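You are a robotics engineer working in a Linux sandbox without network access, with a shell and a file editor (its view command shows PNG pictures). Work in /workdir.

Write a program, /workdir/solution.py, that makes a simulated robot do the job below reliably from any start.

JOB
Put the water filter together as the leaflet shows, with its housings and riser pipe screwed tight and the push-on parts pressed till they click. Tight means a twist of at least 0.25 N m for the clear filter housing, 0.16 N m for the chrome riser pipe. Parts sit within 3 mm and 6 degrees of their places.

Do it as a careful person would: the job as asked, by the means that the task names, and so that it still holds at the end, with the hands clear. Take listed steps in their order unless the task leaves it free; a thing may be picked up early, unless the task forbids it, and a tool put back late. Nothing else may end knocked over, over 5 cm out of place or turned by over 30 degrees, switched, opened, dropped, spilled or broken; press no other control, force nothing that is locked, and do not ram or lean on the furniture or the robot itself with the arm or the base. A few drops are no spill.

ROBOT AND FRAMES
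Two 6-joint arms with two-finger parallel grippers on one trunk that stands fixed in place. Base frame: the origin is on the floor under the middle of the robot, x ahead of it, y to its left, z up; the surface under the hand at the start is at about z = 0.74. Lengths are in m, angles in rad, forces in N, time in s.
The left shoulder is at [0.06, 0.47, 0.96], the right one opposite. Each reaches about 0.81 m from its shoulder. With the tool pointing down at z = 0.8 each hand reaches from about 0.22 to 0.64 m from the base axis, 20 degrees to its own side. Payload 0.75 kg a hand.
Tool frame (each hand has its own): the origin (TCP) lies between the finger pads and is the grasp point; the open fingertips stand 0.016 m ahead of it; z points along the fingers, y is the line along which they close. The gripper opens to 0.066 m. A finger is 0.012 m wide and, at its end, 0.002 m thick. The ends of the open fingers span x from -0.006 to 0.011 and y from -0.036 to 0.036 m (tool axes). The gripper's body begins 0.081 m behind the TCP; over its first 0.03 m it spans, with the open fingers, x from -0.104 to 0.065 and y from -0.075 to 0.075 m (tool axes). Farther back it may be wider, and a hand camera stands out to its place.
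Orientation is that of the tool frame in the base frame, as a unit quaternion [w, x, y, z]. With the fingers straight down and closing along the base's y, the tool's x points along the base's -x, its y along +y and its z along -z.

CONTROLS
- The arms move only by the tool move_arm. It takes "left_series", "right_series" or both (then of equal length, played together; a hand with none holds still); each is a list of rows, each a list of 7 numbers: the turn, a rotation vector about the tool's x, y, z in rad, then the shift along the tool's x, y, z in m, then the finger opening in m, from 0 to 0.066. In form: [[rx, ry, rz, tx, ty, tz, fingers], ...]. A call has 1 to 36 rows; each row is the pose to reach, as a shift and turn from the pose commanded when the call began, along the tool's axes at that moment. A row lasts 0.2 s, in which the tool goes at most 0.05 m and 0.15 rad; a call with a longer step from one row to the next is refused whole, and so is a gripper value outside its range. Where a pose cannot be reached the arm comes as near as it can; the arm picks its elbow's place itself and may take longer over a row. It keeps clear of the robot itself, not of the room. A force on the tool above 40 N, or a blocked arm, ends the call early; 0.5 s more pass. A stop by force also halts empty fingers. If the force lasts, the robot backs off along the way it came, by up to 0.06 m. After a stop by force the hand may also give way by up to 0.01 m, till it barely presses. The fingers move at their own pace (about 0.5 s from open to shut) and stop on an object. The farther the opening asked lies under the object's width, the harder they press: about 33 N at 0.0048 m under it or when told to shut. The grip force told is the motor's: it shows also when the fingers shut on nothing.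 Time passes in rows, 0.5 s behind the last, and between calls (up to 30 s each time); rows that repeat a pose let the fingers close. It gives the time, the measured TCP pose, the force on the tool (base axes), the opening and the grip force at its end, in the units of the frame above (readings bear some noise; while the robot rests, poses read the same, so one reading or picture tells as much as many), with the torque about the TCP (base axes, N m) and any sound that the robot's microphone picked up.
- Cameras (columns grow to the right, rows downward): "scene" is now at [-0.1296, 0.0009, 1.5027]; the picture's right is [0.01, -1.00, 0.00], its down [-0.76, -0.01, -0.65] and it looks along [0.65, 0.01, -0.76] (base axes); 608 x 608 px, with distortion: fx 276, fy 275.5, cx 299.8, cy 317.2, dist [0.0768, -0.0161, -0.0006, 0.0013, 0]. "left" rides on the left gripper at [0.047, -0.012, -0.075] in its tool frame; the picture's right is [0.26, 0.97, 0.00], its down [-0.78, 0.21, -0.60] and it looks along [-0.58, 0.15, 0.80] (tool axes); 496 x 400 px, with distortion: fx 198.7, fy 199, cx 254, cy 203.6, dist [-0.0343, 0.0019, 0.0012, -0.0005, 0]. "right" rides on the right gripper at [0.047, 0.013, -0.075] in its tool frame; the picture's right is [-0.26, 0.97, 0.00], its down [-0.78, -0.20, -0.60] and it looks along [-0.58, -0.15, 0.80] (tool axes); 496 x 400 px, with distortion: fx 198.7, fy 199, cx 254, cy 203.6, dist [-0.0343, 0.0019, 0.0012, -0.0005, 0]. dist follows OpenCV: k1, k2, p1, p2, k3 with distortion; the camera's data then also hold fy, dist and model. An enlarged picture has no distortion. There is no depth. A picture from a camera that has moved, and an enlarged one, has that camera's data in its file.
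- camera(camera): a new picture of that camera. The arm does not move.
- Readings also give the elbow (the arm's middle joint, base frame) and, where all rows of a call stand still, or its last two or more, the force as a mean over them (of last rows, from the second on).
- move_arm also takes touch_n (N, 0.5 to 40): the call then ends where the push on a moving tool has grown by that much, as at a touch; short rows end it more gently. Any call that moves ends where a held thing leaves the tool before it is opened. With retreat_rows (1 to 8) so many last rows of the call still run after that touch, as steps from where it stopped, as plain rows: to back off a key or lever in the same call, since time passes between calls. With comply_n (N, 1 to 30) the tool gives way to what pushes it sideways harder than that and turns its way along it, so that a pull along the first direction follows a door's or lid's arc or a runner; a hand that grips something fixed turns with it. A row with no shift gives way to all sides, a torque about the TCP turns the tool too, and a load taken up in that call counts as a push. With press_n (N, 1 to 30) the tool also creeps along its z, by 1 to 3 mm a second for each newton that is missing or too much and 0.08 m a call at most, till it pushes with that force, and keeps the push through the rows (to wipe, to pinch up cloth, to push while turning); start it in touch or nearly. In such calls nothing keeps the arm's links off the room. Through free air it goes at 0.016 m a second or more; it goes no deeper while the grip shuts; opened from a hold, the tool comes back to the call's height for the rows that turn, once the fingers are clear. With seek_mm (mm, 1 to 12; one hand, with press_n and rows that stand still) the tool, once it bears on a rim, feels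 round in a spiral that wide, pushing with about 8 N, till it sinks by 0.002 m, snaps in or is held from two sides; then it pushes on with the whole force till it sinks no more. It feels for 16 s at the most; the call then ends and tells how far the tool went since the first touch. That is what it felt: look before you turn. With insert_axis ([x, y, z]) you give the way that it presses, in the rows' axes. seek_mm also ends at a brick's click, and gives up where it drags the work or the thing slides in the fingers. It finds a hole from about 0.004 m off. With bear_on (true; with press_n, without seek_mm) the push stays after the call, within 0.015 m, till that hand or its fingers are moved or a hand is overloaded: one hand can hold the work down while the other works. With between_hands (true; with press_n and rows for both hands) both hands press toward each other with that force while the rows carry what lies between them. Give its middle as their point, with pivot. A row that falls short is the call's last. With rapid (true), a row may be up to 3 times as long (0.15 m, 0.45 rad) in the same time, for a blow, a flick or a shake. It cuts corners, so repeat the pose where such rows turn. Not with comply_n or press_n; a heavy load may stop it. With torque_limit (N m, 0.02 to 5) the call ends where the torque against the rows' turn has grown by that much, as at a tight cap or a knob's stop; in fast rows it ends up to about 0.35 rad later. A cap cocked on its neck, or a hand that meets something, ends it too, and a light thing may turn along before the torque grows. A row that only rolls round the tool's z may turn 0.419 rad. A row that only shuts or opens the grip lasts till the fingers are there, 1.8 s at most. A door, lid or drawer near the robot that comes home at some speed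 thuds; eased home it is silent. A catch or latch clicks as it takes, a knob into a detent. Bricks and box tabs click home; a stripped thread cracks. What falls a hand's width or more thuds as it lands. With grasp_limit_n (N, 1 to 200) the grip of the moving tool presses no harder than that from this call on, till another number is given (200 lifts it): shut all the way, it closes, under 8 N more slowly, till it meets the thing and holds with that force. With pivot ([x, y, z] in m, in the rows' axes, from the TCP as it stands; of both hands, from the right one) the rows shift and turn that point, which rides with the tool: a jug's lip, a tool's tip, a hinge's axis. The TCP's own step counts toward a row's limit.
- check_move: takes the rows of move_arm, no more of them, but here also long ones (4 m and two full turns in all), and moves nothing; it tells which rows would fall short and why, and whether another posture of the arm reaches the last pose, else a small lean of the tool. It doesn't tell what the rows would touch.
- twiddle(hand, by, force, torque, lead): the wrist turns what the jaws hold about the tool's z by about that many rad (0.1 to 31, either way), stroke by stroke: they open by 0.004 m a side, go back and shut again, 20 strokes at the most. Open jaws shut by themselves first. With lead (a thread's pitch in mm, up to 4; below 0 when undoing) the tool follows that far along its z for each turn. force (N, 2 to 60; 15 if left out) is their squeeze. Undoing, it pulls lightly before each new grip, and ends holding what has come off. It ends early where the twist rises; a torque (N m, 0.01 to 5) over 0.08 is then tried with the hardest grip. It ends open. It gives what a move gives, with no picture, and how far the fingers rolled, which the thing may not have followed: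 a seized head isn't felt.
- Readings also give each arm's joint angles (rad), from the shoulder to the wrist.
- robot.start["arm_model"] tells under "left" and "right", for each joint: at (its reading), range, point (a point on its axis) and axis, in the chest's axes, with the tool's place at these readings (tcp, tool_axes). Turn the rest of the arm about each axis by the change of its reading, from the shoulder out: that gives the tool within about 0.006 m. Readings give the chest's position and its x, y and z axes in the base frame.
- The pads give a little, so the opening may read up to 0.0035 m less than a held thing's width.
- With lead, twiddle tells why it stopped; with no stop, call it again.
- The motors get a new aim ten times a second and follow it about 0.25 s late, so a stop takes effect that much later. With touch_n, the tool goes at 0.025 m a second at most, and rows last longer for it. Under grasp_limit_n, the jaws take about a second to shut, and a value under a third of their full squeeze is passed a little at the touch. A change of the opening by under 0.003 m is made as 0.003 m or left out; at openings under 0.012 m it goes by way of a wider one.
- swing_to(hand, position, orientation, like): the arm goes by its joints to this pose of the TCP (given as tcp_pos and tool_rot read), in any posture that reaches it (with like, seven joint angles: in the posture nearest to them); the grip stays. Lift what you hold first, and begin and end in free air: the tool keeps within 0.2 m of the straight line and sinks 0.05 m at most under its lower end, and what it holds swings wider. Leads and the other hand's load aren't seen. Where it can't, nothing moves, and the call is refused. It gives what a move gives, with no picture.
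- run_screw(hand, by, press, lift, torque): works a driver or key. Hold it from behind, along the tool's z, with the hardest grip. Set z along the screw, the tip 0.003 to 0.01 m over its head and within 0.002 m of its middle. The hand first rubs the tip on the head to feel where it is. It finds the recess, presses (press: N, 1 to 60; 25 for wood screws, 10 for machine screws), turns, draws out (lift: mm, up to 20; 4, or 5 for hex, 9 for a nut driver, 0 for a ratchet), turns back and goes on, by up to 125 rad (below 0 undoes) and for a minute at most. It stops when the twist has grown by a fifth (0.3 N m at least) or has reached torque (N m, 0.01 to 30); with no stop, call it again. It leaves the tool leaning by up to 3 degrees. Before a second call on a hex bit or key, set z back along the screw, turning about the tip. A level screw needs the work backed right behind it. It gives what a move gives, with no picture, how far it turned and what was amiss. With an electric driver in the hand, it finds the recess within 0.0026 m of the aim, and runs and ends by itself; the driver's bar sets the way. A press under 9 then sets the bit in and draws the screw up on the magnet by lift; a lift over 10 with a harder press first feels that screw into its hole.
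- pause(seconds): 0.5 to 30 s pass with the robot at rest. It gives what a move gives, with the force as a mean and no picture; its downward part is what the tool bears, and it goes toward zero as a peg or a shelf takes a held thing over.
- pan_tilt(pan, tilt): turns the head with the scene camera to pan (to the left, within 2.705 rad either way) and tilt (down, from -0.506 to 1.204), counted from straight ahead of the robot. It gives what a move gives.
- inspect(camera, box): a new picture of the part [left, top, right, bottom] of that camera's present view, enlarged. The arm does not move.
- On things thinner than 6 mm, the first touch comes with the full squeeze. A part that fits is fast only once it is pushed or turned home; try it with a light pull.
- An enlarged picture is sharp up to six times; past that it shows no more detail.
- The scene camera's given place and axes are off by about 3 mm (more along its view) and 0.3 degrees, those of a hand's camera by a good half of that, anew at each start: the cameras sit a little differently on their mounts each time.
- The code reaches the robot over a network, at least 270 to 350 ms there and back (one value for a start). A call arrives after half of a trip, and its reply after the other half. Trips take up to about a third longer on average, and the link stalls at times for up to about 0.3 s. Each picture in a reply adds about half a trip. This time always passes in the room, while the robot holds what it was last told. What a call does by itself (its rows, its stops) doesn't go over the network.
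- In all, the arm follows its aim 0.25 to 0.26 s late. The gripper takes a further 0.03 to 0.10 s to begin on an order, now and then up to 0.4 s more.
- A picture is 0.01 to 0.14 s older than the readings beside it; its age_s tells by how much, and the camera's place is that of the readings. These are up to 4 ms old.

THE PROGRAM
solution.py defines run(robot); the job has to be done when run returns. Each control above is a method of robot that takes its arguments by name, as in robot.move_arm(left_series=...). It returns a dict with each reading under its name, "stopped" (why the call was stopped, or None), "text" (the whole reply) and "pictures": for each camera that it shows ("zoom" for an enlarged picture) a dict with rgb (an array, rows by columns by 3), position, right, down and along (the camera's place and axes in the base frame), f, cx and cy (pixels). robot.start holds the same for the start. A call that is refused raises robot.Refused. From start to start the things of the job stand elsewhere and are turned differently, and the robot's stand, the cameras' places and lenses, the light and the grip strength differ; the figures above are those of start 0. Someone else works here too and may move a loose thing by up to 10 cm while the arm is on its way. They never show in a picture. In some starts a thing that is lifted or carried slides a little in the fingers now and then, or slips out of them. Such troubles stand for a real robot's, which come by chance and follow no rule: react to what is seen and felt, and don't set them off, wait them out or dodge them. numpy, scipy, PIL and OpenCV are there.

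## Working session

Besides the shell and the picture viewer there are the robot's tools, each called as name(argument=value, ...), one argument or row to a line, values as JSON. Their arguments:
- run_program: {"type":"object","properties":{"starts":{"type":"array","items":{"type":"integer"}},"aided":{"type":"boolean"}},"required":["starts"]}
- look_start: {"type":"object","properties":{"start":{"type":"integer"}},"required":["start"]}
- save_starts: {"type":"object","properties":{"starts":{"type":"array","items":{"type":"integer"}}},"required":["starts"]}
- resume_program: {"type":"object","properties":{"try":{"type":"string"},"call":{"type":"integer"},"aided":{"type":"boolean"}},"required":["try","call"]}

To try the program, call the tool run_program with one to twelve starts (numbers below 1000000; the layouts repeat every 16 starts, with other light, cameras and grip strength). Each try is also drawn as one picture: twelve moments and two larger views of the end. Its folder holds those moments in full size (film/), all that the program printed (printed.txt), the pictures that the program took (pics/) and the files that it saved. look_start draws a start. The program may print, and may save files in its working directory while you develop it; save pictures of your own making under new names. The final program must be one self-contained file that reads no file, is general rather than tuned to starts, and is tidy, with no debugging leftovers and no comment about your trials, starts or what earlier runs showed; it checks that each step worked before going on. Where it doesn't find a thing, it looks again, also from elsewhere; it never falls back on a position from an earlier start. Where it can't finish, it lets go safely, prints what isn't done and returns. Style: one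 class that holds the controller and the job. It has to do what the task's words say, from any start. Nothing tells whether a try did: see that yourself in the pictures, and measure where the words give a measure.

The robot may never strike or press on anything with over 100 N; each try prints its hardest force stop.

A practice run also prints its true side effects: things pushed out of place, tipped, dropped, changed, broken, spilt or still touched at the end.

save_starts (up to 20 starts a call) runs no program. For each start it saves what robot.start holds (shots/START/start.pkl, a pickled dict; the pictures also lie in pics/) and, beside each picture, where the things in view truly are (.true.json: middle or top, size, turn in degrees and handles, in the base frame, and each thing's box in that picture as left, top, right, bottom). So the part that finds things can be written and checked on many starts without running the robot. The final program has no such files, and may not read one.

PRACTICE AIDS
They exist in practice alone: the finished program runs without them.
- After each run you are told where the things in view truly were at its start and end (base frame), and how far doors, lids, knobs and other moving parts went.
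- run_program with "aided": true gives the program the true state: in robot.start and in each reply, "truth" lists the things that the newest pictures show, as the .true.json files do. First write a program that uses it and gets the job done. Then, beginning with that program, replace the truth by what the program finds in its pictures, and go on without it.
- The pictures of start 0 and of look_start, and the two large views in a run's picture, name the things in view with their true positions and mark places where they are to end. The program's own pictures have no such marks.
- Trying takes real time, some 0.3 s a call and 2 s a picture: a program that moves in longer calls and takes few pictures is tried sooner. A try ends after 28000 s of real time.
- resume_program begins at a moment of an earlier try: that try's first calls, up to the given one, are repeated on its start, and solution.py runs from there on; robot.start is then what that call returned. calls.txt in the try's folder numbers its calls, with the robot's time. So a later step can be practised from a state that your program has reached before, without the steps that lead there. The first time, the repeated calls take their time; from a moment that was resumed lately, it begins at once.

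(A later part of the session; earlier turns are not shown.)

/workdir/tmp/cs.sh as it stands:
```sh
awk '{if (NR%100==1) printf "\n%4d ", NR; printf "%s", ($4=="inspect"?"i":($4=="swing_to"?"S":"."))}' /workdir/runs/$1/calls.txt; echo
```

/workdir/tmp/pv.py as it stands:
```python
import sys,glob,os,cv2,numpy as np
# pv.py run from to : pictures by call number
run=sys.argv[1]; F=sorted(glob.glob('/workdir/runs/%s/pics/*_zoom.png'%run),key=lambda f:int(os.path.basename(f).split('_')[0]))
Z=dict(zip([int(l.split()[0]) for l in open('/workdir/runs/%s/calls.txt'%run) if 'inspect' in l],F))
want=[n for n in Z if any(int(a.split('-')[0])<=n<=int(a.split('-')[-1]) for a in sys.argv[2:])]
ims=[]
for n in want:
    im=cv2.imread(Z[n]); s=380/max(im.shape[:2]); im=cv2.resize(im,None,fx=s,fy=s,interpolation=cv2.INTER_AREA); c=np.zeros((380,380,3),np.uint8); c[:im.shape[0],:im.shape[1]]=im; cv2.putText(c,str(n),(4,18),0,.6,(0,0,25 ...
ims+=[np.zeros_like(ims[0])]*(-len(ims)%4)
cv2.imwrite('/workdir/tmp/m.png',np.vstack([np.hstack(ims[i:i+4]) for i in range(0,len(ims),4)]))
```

```bash
cd /workdir; bash tmp/cs.sh 067_start129 | tail -9; sed -n 1100,1103p runs/067_start129/calls.txt | cut -c1-200; grep -n "LEAFLET_STEPS" -B22 -A22 prog/e_grasps.py | sed -n 1,80p; grep -n "spout" prog/b_shapes.py prog/e_grasps.py
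```

```text
 901 .............i....................i....................i................iii........................i
1001 .............................iii.ii.........iii..iii...........iii.iii..iiiiiiiiii.iiii.i.iii.iiii.i
1101 .iiiii..iiiiiii.i.i.iiii.iiiiiiiii.ii.i.iii.iiii.i.iiiii..iiiiiii.i.i.iii.iiiiiiiii.ii.i.iii.iiii.i.
1201 iiii..iiiiiii.i.i.iii.iiiiiiiii.ii.i.iii.iiii.i.iiii..iiiiiii.i.i.iii.iiiiiiiii.ii.i.iii.iiii.i.iiii
1301 i..iiiiiii.i.i.iiii.iiiiiiiii.ii.i.iii.iiii.i.iiii..iiiiiii.i.i.iiii.iiiiiiiii.ii.i.iii.iiii.i.iiii.
1401 .iiiiiii.i.i.iii.iiiiiiiii.ii.i.iii.iiii.i.iiiii..iiiiiii.i.i.iiii.iiiiiiiii.ii.i.iiii.iiii.i.iiiii.
1501 .iiiiiii.i.i.iiii.iiiiiiiii.ii.i.iii.iiii.i.iiiii..iiiiiii.i.i.iii.iiiiiiiii.ii.i.iii.iiii.i.iiii..i
1601 iiiiii.i.i.iii.iiiiiiiii.ii.i.iii.iiii.i.iiii..iiiiiii.i.i.iii.iiiiiiiii.ii.i.iii.iiii.i.iiii..iiiii
1701 ii.i.i.iiii.iiiiiiiii.ii.i.iii.iiii.i.iiiii..iiiiiii.i.i.iii.
1100 1917.9 s inspect
1101 1921.1 s move_arm
1102 1921.4 s inspect
1103 1922.1 s inspect
85-    options = [(costs[k:k + n + 1].max() + costs[k:k + n + 1].mean() + 14 / n, k, k + n)
86-               for n in lengths for k in range(len(costs) - n)]
87-    return min(options)
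88-
89-
90-# ---------------------------------------------------------------- the job
91-
92-def fitting(kind, x, stops, rest, seat, **ways):
93-    """A step. Heights of the part's foot over the table: where it meets things, where it rests, where it ends.
94-
95-    reach is how far from a shoulder its seat may lie; behind is the same for a seat behind the housings.
96-    lead is how far toward the shoulder a close fit is aimed, since the hand swings outward as it sinks.
97-    """
98-    return SimpleNamespace(kind=kind, x=x, stops=stops, rest=rest, seat=seat,
99-                           **{"reach": 0.69, "behind": 0.69, "lead": 0, "pitch": 0, "strokes": (), "shoulder": None, **ways})
100-
101-
102-def strokes(z, width, reach, angle, squeeze, tight=None):
103-    """Turning by a grip at this height; it ends after angle, or when the twist stays above tight (N m)."""
104-    return SimpleNamespace(z=z, width=width, reach=reach, angle=angle, squeeze=squeeze, tight=tight)
105-
106-
107:LEAFLET_STEPS = [
108-    [fitting("ring", x, (0.044,), 0.0475, 0.030) for x in BOSS_X],
109-    [fitting(colour, x, (0.048,), 0.030, 0.030) for colour, x in zip(("white", "black", "green"), BOSS_X)],
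110-    [fitting("housing", x, (0.11, 0.044), 0.0425, 0.0335, reach=0.67, pitch=0.003,
111-             strokes=[strokes(0.06, 0.0508, 0.002, 17.8, 20), strokes(0.06, 0.0508, 0.002, 9, 26, 0.26)])
112-     for x in BOSS_X],
113-    [fitting("connector", SOCKET_X, (0.044,), 0.035, 0.0325, behind=0.5, lead=0.001, shoulder=(0.028, 0.01))],
114-    [fitting("riser", STUD_X, (0.042,), 0.036, 0.030, reach=0.68, behind=0.44, pitch=0.0015,
115-             strokes=[strokes(0.062, 0.015, 0.003, 24, 20), strokes(0.01, 0.0276, 0.009, 9, 200, 0.18)])],
116-    [fitting("spout", STUD_X, (0.118,), 0.1085, 0.1065, shoulder=(0.0275, 0.007))],
117-    [fitting("knob", STUD_X, (0.1435,), 0.135, 0.133, shoulder=(0.016, 0))],
118-]
119-PIVOT_X, BOSS_WIDTH = 0.145, 0.0426
120-
121-# The unknowns: the base's place and turn, the scene camera's error, and for each arm the errors of its joints,
122-# of its camera's mount and of its shoulder's place.
123-SLOTS = {"scene": slice(3, 9), "left": slice(9, 24), "right": slice(24, 39)}
124-DOUBT = np.r_[10, 10, 30, 5, 5, 5, 3, 3, 5, [25, 10, 12, 45, 45, 45, 3, 3, 3, 1.5, 1.5, 2, 2, 2, 2] * 2] / 1000
125-DRIFT = np.r_[0.15, 0.15, 0.8, np.zeros(6), [0.3, 0.3, 0.3, 0.6, 0.6, 0.6, *np.zeros(9)] * 2] / 1000
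126-
127-# The scene camera's enlarged pictures of the table: middle and size. The last one fills the gaps.
128-TILES = [(0.405, y, 0.42) for y in (0.39, 0.13, -0.13, -0.39)] + [(0.72, y, 0.51) for y in (0.35, 0, -0.35)] + [(0.6, 0, 1.7)]
129-PLAUSIBLE, SURE = 1.3, 1.8
prog/b_shapes.py:153:    "spout": shape(lathe([(0, 0), (12, 0), (12, 27.5), (3.5, 27.5), (3.5, 35.5), (2.3, 36.7), (0, 36.7)], "chrome"),
prog/e_grasps.py:18:    "spout": [(0.007, 0.024, 0), (0.013, 0.024, 0), (0.019, 0.024, 0), (0.033, 0.007, 2)],
prog/e_grasps.py:36:        points = apply(inv(poses if kind == "spout" else poses[:1]), SHAPES[kind].hull)
prog/e_grasps.py:72:    The spout alone isn't round, and stays as it is pressed on, so it is never spun.
prog/e_grasps.py:76:    barred = np.where((kind == "spout") & (spins != 0), np.inf, 0)
prog/e_grasps.py:116:    [fitting("spout", STUD_X, (0.118,), 0.1085, 0.1065, shoulder=(0.0275, 0.007))],
prog/e_grasps.py:130:# The spout is held by its round hub, which may roll between the pads by such angles.
```

View /workdir/runs/067_start129/film.png

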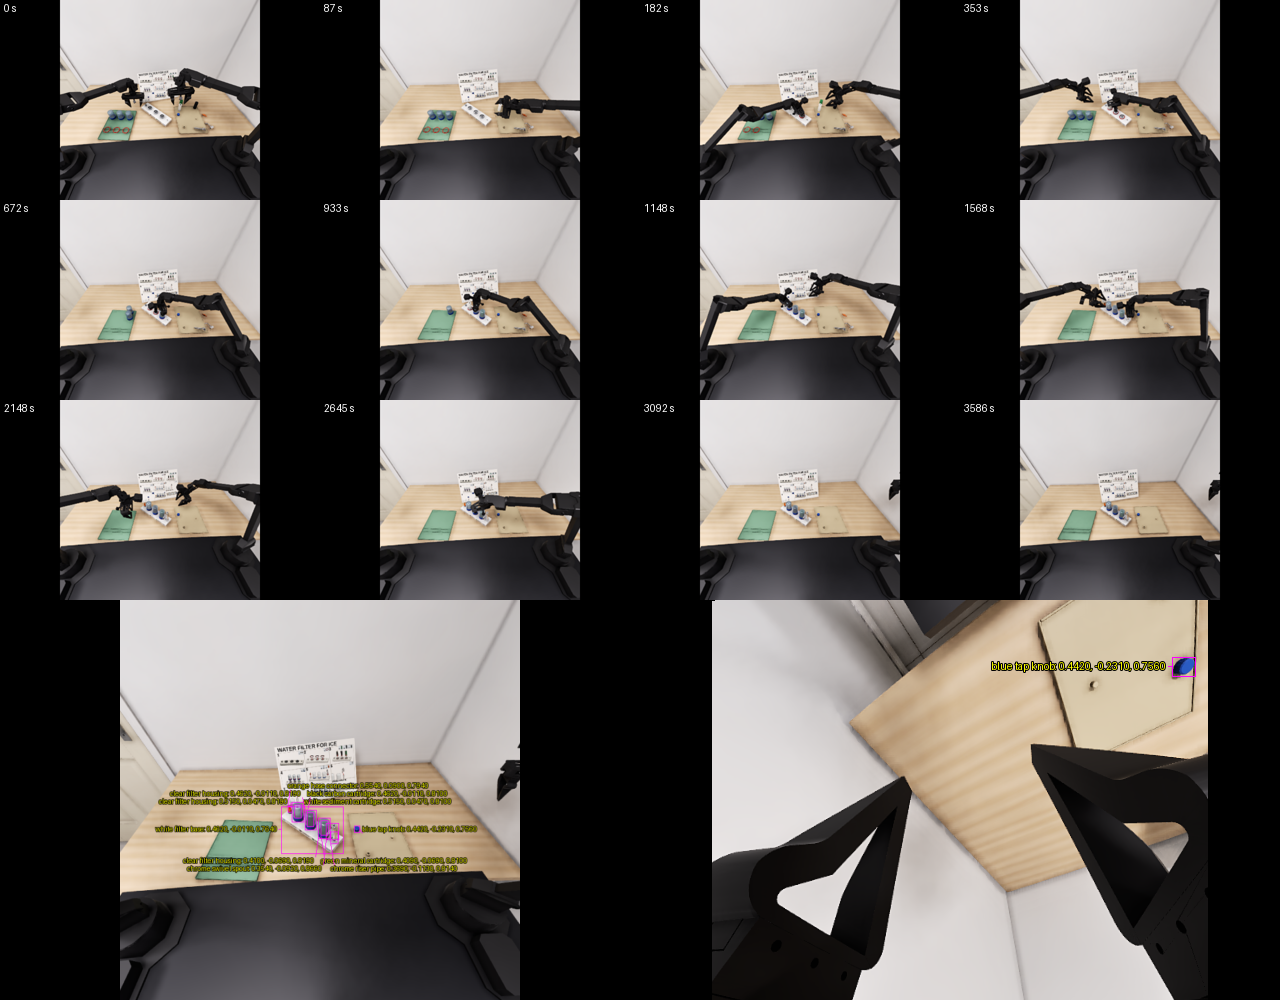

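```bash
cd /workdir && python tmp/pv.py 067_start129 1050-1072 1084-1092; sed -n 1040,1075p runs/067_start129/calls.txt | tr '\n' ';'; sed -n 150,156p prog/b_shapes.py
```

```text
1040 1807.2 s move_arm;1041 1808.4 s move_arm;1042 1810.2 s move_arm;1043 1811.8 s move_arm;1044 1818.7 s move_arm;1045 1819.0 s inspect;1046 1819.5 s inspect;1047 1820.0 s inspect;1048 1825.5 s move_arm;1049 1826.7 s move_arm;1050 1827.0 s inspect;1051 1827.5 s inspect;1052 1828.0 s inspect;1053 1833.0 s move_arm;1054 1834.6 s move_arm;1055 1836.5 s move_arm;1056 1838.3 s move_arm;1057 1840.1 s move_arm;1058 1842.0 s move_arm;1059 1843.8 s move_arm;1060 1845.0 s move_arm;1061 1846.2 s move_arm;1062 1847.5 s move_arm;1063 1849.3 s move_arm;1064 1849.6 s inspect;1065 1850.1 s inspect;1066 1850.6 s inspect;1067 1854.0 s move_arm;1068 1854.3 s inspect;1069 1854.8 s inspect;1070 1855.3 s inspect;1071 1861.1 s move_arm;1072 1865.6 s move_arm;1073 1865.9 s inspect;1074 1866.4 s inspect;1075 1866.9 s inspect;    "green": cartridge("green"), "black": cartridge("black"), "white": cartridge("white"),
    "riser": shape(lathe([(0, 0), (13.8, 0), (13.8, 15), (11, 18), (0, 18)], "chrome"),
                   lathe([(0, 18), (7.5, 18), (7.5, 76), (5, 76), (5, 86.3), (3.3, 88), (0, 88)], "chrome")),
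    "spout": shape(lathe([(0, 0), (12, 0), (12, 27.5), (3.5, 27.5), (3.5, 35.5), (2.3, 36.7), (0, 36.7)], "chrome"),
                   lathe([(0, 11), (4.5, 11), (4.5, 48), (0, 48)], "chrome", (), at(z=0.0195) @ rx(PI / 2 - 0.06)),
                   lathe([(0, 4.7), (4.5, 4.7), (4.5, 14.3), (0, 14.3)], "chrome", (), at(y=-0.0552))),
}
```

View /workdir/tmp/m.png

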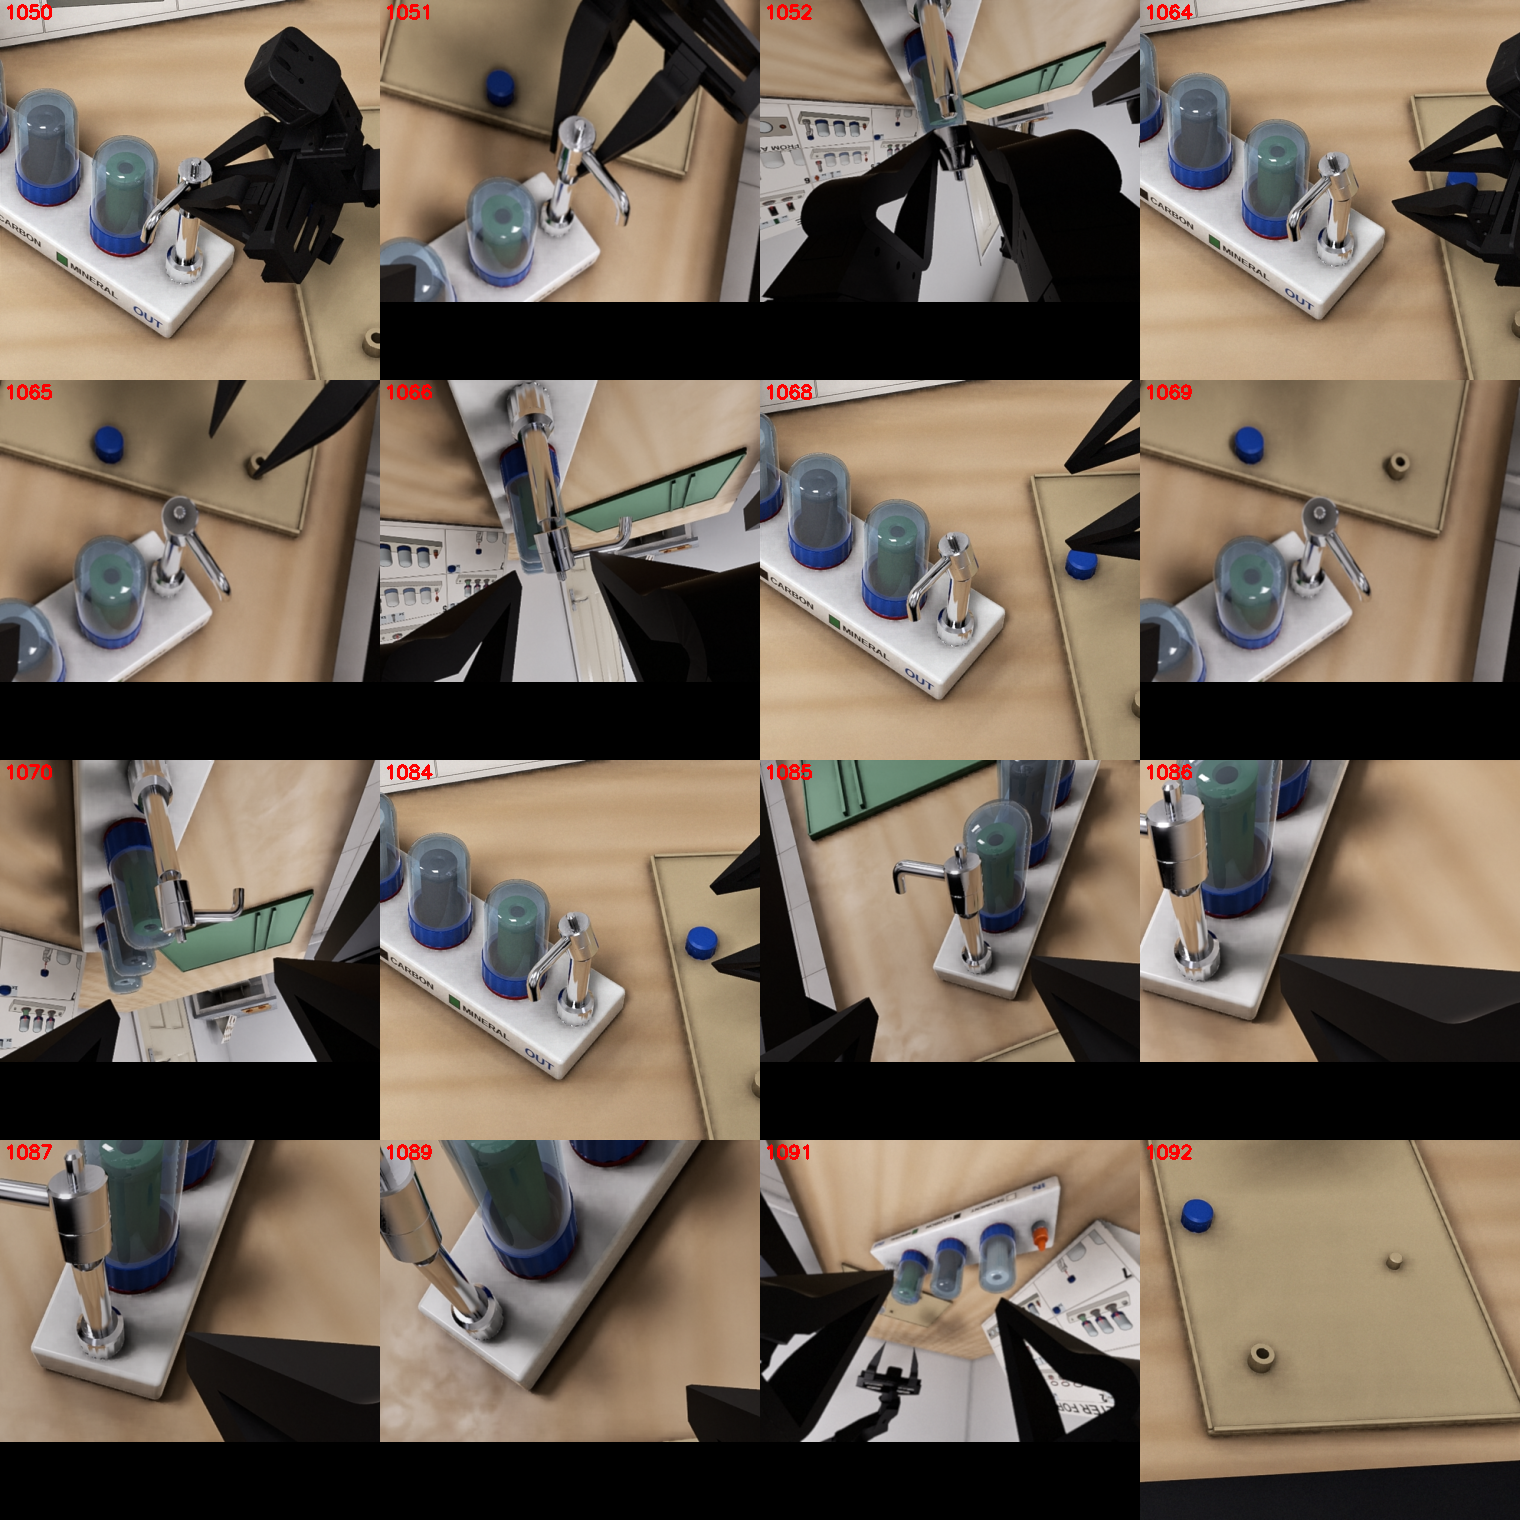

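```bash
cd /workdir; cat tmp/lib.py; cat prog/z_dev.py; cat build.sh; cat tmp/e43.py; cat tmp/ed.py
```

```text
import pickle,glob,sys,time,os
os.environ['OMP_NUM_THREADS']=os.environ['OPENBLAS_NUM_THREADS']='1'
for f in sorted(glob.glob('/workdir/prog/[a-f]_*.py')): exec(compile(open(f).read(),f,'exec'))
from PIL import Image
np.set_printoptions(precision=1,suppress=True,linewidth=200)
DIRS=sorted(glob.glob('/workdir/runs/02[78]*'))
def load(i): return pickle.load(open(DIRS[i]+'/data.pkl','rb'))
def draw(view,thing,T,im=None,k=1,col=(255,0,0)):
    im=cv2.resize(view.rgb,None,fx=k,fy=k,interpolation=cv2.INTER_CUBIC) if im is None else im
    P,uv,n,c=seen_edges(view,thing,T)
    for v in uv.reshape(-1,2): im[int(round((v[1]+.5)*k-.5)),int(round((v[0]+.5)*k-.5))]=col
    return im
KEY={'base':'base','ring':'ring','white s':'white','black':'black','green m':'green','clear':'housing','riser':'riser','spout':'spout','knob':'knob','connector':'connector','green h':'gboard','beige':'bboard'}
def kind(t): return [v for k,v in KEY.items() if k in t['name']].__add__([t['name']])[0]
NAMED = {**SHAPES, 'BASE': BASE, 'GB': GREEN_BOARD, 'BB': BEIGE_BOARD, 'LEAF': LEAFLET}
class U_(pickle.Unpickler):
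    def persistent_load(s, k): return NAMED[k]
def state(p):
    J=FilterJob.__new__(FilterJob); vars(J).update(U_(open('/workdir/runs/'+p,'rb')).load()); J.robot=SimpleNamespace(Refused=KeyError)
    for new, old in zip(sum(LEAFLET_STEPS, []), sum(J.steps, [])): vars(old).update(vars(new))
    J.assembly = shape(*BASE.pieces, *[moved(piece, part.seat) for part in J.built_in for piece in part.shape.pieces]); return J
def desc(G): return 'l%.1f%s'%(np.arccos(np.clip(-G[2,2],-1,1)),'u' if G[2,0]>0 else 'd')
import json
@lru_cache(None)
def zooms(run):
    F=sorted(glob.glob('/workdir/runs/%s/pics/*_zoom.png'%run),key=lambda f:int(os.path.basename(f).split('_')[0]))
    return dict(zip([int(l.split()[0]) for l in open('/workdir/runs/%s/calls.txt'%run) if 'inspect' in l][-len(F):],[f[:-4] for f in F]))
def pic(run,n,J,camera=None):
    p=zooms(run)[n]; d=json.load(open(p+'.json')); d['rgb']=np.array(Image.open(p+'.png').convert('RGB')); v=as_view(d)
    v.camera='scene' if v.told[2,3]>1.45 else min(HANDS,key=lambda h:norm(v.told[:3,3]-SHOULDER[h])) if camera is None else camera; v.play=.0015
    if v.camera!='scene': v.q=inverse(v.camera,v.told@inv(J.arms[v.camera].mount))
    v.pose=J.camera_pose(v,J.state); return v
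def first_state(run): return state(run+'/st/'+sorted(os.listdir('/workdir/runs/'+run+'/st'))[0])
def plan_of(run,J):
    L=[l.split() for l in open('/workdir/runs/'+run+'/log.txt') if ' large LEAF' in l]; n=int(L[1][0])
    plan=plan_view([pic(run,k,J) for k in range(n-7,n+1)]); paints=paints_in(plan.rgb,white_in(plan.rgb))
    plan.rgb=plan.rgb[:np.flatnonzero(paints["wood"].mean(1) > 80).max() - 22]; plan.camera='scene'; return plan


# ================================================================ development only
import pickle, time, traceback, io, json, os
np.set_printoptions(precision=1, suppress=True, linewidth=200)
KEY = {'base': 'base', 'ring': 'ring', 'white s': 'white', 'black': 'black', 'green m': 'green', 'clear': 'housing', 'riser': 'riser',
       'spout': 'spout', 'knob': 'knob', 'connector': 'connector'}
def tkind(t): return ([v for k, v in KEY.items() if k in t['name']] + [t['name']])[0]
NAMED = {**SHAPES, 'BASE': BASE, 'GB': GREEN_BOARD, 'BB': BEIGE_BOARD, 'LEAF': LEAFLET}
CFG = json.load(open('/workdir/cfg.json'))
LOG = open('log.txt', 'w', buffering=1)
DEV = SimpleNamespace(t=0, n=0, truth=[], pics=0, job=None, depth=0, views=[])
def log(*a): print('%4d %6.1f %s' % (DEV.n, DEV.t, ' ' * DEV.depth), *a, file=LOG)

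class Proxy:
    def __init__(s, robot): s.r, s.start, s.Refused = robot, robot.start, robot.Refused
    def __getattr__(s, name):
        f = getattr(s.r, name)
        def call(**k):
            try: r = f(**k)
            except s.Refused as e:
                DEV.n += CFG.get('count_refused', 0); log('REFUSED', name, str(e)[:300]); raise
            DEV.n += 1; DEV.t = r.get('time_s', DEV.t)
            if r.get('truth'):
                new = r['truth']; DEV.truth = new + [t for t in DEV.truth if not any(t['name'] == a['name'] and (norm(np.subtract(t['centre'], a['centre'])) < .03 or tkind(t) not in ('ring', 'housing')) for a in new)]
            if r.get('heard'): log('HEARD', r['heard'])
            if r.get('stopped') or 'out of reach' in r['text']: log('STOP', name, r.get('stopped'), '|', ' '.join(l for l in r['text'].split('\n') if 'reach' in l or 'stop' in l)[:400])
            return r
        return call

def vs_truth(kind, T, thing=None):
    thing = thing or SHAPES[kind]; c = apply(T, thing.centre); L = [t for t in DEV.truth if tkind(t) == kind]
    if not L: return 'no truth'
    t = min(L, key=lambda t: norm(t['centre'] - c)); B = [t for t in DEV.truth if tkind(t) == 'base']
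    e = (DEV.job.base()[:3, 3] + .024 * UP - B[0]['centre']) if B else 0
    return 'd=%s%s tilt %d/%d' % ((c - t['centre'] - e) * 1000, '' if B else '(abs)', np.degrees(np.arccos(min(T[2, 2], 1))), t['tilt'])

def on_base(kind, P):
    B = [t for t in DEV.truth if tkind(t) == 'base']
    if not B: return ''
    T = at(*B[0]['centre'][:2], TABLE) @ rz(np.radians(B[0]['yaw']))
    L = [(apply(inv(T), np.array(t['centre'])), t) for t in DEV.truth if tkind(t) == kind]
    return ' '.join('%s t%d y%d' % (np.round(p * 1000), t['tilt'], np.degrees(wrap(np.radians(t['yaw'] - B[0]['yaw'])))) for p, t in L if norm(p[:2]) < .2 and abs(p[1]) < .07 and norm(t['centre'] - P[:3, 3]) < .06)

def overlay(tag, views, thing, T, size=360):
    ims = []
    for v in views:
        k = 2; im = cv2.resize(v.rgb, None, fx=k, fy=k, interpolation=cv2.INTER_CUBIC)
        for p in seen_edges(v, thing, T)[1][:, 1::2].reshape(-1, 2): cv2.circle(im, (int(round((p[0] + .5) * k - .5)), int(round((p[1] + .5) * k - .5))), 1, (255, 0, 255), -1)
        c = apply(T, thing.centre); half = min(max(1.5 * thing.radius, .045) * scale_at(v, c) * k, 600); u = project(v, c) * k; s = size / 2 / half
        ims.append(cv2.warpAffine(cv2.GaussianBlur(im, (0, 0), max(.3, .35 / s)), np.array([[s, 0, size / 2 - s * u[0]], [0, s, size / 2 - s * u[1]]]), (size, size)))
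    os.makedirs('ov', exist_ok=True); cv2.imwrite('ov/%04d_%s.jpg' % (DEV.n, tag), np.hstack(ims)[..., ::-1], [cv2.IMWRITE_JPEG_QUALITY, 88])

class P(pickle.Pickler):
    def persistent_id(s, o):
        if isinstance(o, SimpleNamespace):
            for k, v in NAMED.items():
                if v is o: return k
class U(pickle.Unpickler):
    def persistent_load(s, k): return NAMED[k]

_track, _locate, _large = track, locate, locate_large
def track(views, thing, T, prior):
    r = _track(views, thing, T, prior); DEV.fit, DEV.views = r, views
    name = ([k for k, v in NAMED.items() if v is thing] + ['BASE'])[0]
    if name != 'BASE' and CFG.get('ov', 1) or r.quality < .3: overlay(name, views, thing, r.pose)
    if name != 'BASE': log('track', name, ''.join(v.camera[0] for v in views), 'q%.2f n%d' % (r.quality, r.count), 'off', np.int32(r.offset[:3] * 1000), r.offset[3:] * 1000, vs_truth(name, r.pose), on_base(name, r.pose))
    return r
def locate(views, paints, kind, seed, heights):
    r = _locate(views, paints, kind, seed, heights)
    log('locate', kind, ''.join(v.camera[0] for v in views), '%.2f' % r[0], '' if r[1] is None else vs_truth(kind, r[1]))
    if r[1] is not None: overlay('loc_' + kind, views, SHAPES[kind], r[1])
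    return r
def locate_large(view, paints, thing, span):
    r = _large(view, paints, thing, span); log('large', ([k for k, v in NAMED.items() if v is thing] + ['BASE'])[0], '%.2f' % r[0], '' if r[1] is None else (r[1][:2, 3] * 1000, round(np.degrees(bearing(r[1][:3, 0])))))
    return r

def desc(G): return 'lean%.1f%s az%.1f z%.0f' % (np.arccos(np.clip(-G[2, 2], -1, 1)), 'u' if G[2, 0] > 0 else 'd', bearing(G[:3, 2]), G[2, 3] * 1000)

class Dev(FilterJob):
    def sight(s, view):
        b = s.state.copy(); ok = super().sight(view); f = DEV.fit
        if not ok or CFG.get('sight', 0) or norm(f.offset[3:]) > .002: log('sight', view.camera, ok, 'q%.2f n%d' % (f.quality, f.count), 'off', f.offset * 1000)
        return ok
    def calibrate(s, hand):
        super().calibrate(hand); log('cal', hand, s.state[SLOTS[hand]] * 1000, 'base', s.state[:3] * 1000, vs_truth('base', s.base(), SimpleNamespace(centre=.024 * UP)))
    def next_plan(s, steps):
        t = time.process_time(); p = super().next_plan(steps)
        log('PLAN', p.part.kind, p.step.x if hasattr(p, 'step') else 'ASIDE', p.hand, '%.1f' % p.cost, desc(p.grasp), 'spin %.2f' % p.spin, 'rest' if p.rest is not None else '', '%.1fs' % (time.process_time() - t)); return p
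    def plan_strokes(s, part, how):
        r = super().plan_strokes(part, how); log('strokes', r[0], desc(r[1]), '%.1f' % r[3]); return r
    def resync(s, hand):
        log('resync', hand, s.arms[hand].bias * 1000); super().resync(hand)
    def twist(s, hand):
        r = super().twist(hand); DEV.tw.append(round(r, 2)); return r
    def recover(s):
        DEV.mis = getattr(DEV, 'mis', 0) + 1
        if DEV.mis > CFG.get('mis', 99): raise KeyboardInterrupt
        super().recover()
    def turn(s, step, how, angle):
        DEV.tw = []; a = bearing(step.part.seat[:3, 0]); z = step.part.seat[2, 3]
        try: return super().turn(step, how, angle)
        finally: log('turned', step.kind, 'dz %.1f' % ((z - step.part.seat[2, 3]) * 1000), 'twist', *DEV.tw)
    def press(s, hand, T, newtons):
        super().press(hand, T, newtons); log('press', newtons, 'dz', (s.tool(hand)[:3, 3] - T[:3, 3]) * 1000, 'F', np.array(s.reading[hand + '_ft_force']), 'op', s.reading[hand + '_opening'])
    def grip(s, hand, opening, squeeze=200):
        super().grip(hand, opening, squeeze)
        if opening == 0 and hasattr(DEV, 'tw'): DEV.tw.append('|%.2f|' % FilterJob.twist(s, hand))
        if opening == 0 and DEV.quiet < 2: log('grip', s.reading[hand + '_opening'], s.reading[hand + '_grip_force'])
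        DEV.quiet += 1 - 2 * (opening > 0) * 0
    def settle(s, hand, T, tolerance, *a):
        super().settle(hand, T, tolerance, *a); m = (s.tool(hand) - T)[:3, 3]
        if norm(m) > 2 * tolerance: log('unsettled', m * 1000, 'tol', tolerance * 1000, 'q', np.round(s.arms[hand].q * 100), 'err', (s.arms[hand].q - s.joints(hand, T)) * 1000, 'bias', s.arms[hand].bias * 1000, 'lead', (s.arms[hand].command - s.arms[hand].q - slack(hand, s.arms[hand].q)[0]) * 1000)
    def close_in(s, hand, T):
        F, mv = [], s.move
        def move(*a, **k): mv(*a, **k); F.append(np.array(s.reading[hand + '_ft_force']))
        s.move = move
        try: super().close_in(hand, T)
        finally: del s.move
        log('closein', len(F), 'dFz', np.array(F)[1:, 2] - F[0][2], 'F', F[-1], 'miss', (inv(T) @ s.tool(hand))[:3, 3] * 1000)
    def creep(s, hand, rise):
        T, n = s.tool(hand), DEV.n; r = super().creep(hand, rise); log('creep', DEV.n - n, (s.tool(hand) - T)[:3, 3] * 1000, 'F', np.array(s.reading[hand + '_ft_force'])); return r
    def advance(s, steps):
        os.makedirs('st', exist_ok=True); d = {k: v for k, v in vars(s).items() if k not in ('robot', 'assembly') and not callable(v)}
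        with open('st/%04d.pkl' % DEV.n, 'wb') as f: P(f).dump(d)
        log('=== ADVANCE', steps[0].kind, 'cpu %.0f' % time.process_time(), *[(t['centre'], t['yaw']) for t in DEV.truth if tkind(t) == 'base'])
        if steps[0].kind == CFG.get('until') or DEV.t > CFG.get('tmax', 1e9): raise KeyboardInterrupt
        super().advance(steps)
    def prepare(s):
        if CFG.get('resume'):
            d = U(open(CFG['resume'], 'rb')).load(); vars(s).update(d); DEV.n = int(os.path.basename(CFG['resume'])[:4]); s.note(s.robot.r.pause(seconds=.5)); DEV.n += 1
            s.assembly = shape(*BASE.pieces, *[moved(piece, part.seat) for part in s.built_in for piece in part.shape.pieces])
            for new, old in zip(sum(LEAFLET_STEPS, []), sum(s.steps, [])): vars(old).update({'turned': 0, 'fast': False, **vars(old), **vars(new)})
            for arm in s.arms.values(): vars(arm).update({"halted": False, "unlucky": [], "white": np.array([1.5, 1.5, 1.5]), **vars(arm)})
            for part in s.parts: vars(part).update({"missed": [], **vars(part)})
            raise Resumed
        super().prepare()
class Resumed(Exception): pass

def traced(name):
    f = getattr(Dev, name)
    def g(s, *a, **k):
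        log(name, *[x if isinstance(x, (str, int, float)) else getattr(x, 'kind', '') for x in a]); DEV.depth += 1; DEV.quiet = 0
        try: return f(s, *a, **k)
        except RuntimeError as e:
            if not getattr(e, 'told', 0): log('MISHAP', e); e.told = 1
            raise
        finally: DEV.depth -= 1
    setattr(Dev, name, g)
for name in 'rethread survey take put_down insert lower push_home turn seat_of secure drag recover review set_aside finish'.split():
    if hasattr(Dev, name): traced(name)

def run(robot):
    job = DEV.job = Dev.__new__(Dev) if CFG.get('resume') else Dev(Proxy(robot)); DEV.quiet = 0; job.robot = Proxy(robot); job.snapped = False
    try:
        if CFG.get('resume'):
            try: job.prepare()
            except Resumed: job.prepare = lambda: None
        if CFG.get('exp'): exec(open(CFG['exp']).read(), globals()); experiment(job)
        else: job.run()
    except KeyboardInterrupt: log('until')
    except Exception: log('CRASH', traceback.format_exc()); print(traceback.format_exc()[-600:])
    import resource
    log('END cpu %.0f mem %d' % (time.process_time(), resource.getrusage(0).ru_maxrss / 1000), 'undone', [s.kind for s in sum(job.steps, []) if not s.done])
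#!/bin/bash
# build.sh dev '{"until":"white"}' | build.sh final
cd /workdir
if [ "$1" = dev ]; then
  echo "${2:-{\}}" > cfg.json
  (echo "import os; os.environ['OMP_NUM_THREADS']=os.environ['OPENBLAS_NUM_THREADS']='1'"; cat prog/[a-f]_*.py prog/z_dev.py) > solution.py
else cat prog/[a-f]_*.py > solution.py; fi
python3 -m py_compile solution.py
def experiment(s):
    s.prepare = lambda: None; CFG['until'] = 'knob'
    class Stop(Exception): pass
    insert, lower = s.insert, s.lower
    def yaw():
        s.picture('scene', apply(s.base(), np.array([.07, 0, .08])), .35)
        t = {tkind(t): t for t in DEV.truth}; return round(np.degrees(wrap(np.radians(t['spout']['yaw'] - t['base']['yaw']))))
    def stub(hand, step, seat): raise Stop
    def test(hand, step, spin):
        load = s.arms[hand].load; s.lower = stub; good = None
        for roll, e in [(1, e) for e in (0, .16, -.16, .16, .12, .08, -.08, .3, -.3, .2, .16)]:
            globals()['SPOUT_ROLL'] = roll; n = DEV.n
            if good is not None: load.grasp = rz(e) @ good
            try: insert(hand, step, spin)
            except Stop: log('RESULT roll', roll, 'injected %.0f' % np.degrees(e), 'true yaw', yaw(), 'calls', DEV.n - n)
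            except RuntimeError as x: log('RESULT roll', roll, 'injected %.0f' % np.degrees(e), x)
            if good is None: good = load.grasp
            s.move(hand, at(z=.012) @ s.tool(hand))
        s.lower = lower; load.grasp = rz(.16) @ good; insert(hand, step, spin)
    s.insert = test
    s.run()
def rep(f,a,b,n=1):
    p='/workdir/prog/'+[x for x in __import__('os').listdir('/workdir/prog') if x.startswith(f)][0]; s=open(p).read()
    assert s.count(a)>=1 and (n==0 or s.count(a)==n),(f,s.count(a),a); open(p,'w').write(s.replace(a,b))
def method(name,new,f='f'):
    import re
    p='/workdir/prog/'+[x for x in __import__('os').listdir('/workdir/prog') if x.startswith(f)][0]; s=open(p).read()
    ind='    ' if f=='f' else ''
    m=re.search(r'^%sdef %s\(.*?(?=^\n+%s\S|\Z)'%(ind,name,' {0,4}' if ind else ''),s,re.S|re.M); assert m,name
    open(p,'w').write(s[:m.start()]+(new.strip('\n')+'\n' if new else '')+s[m.end()+(0 if new else 1):])
```

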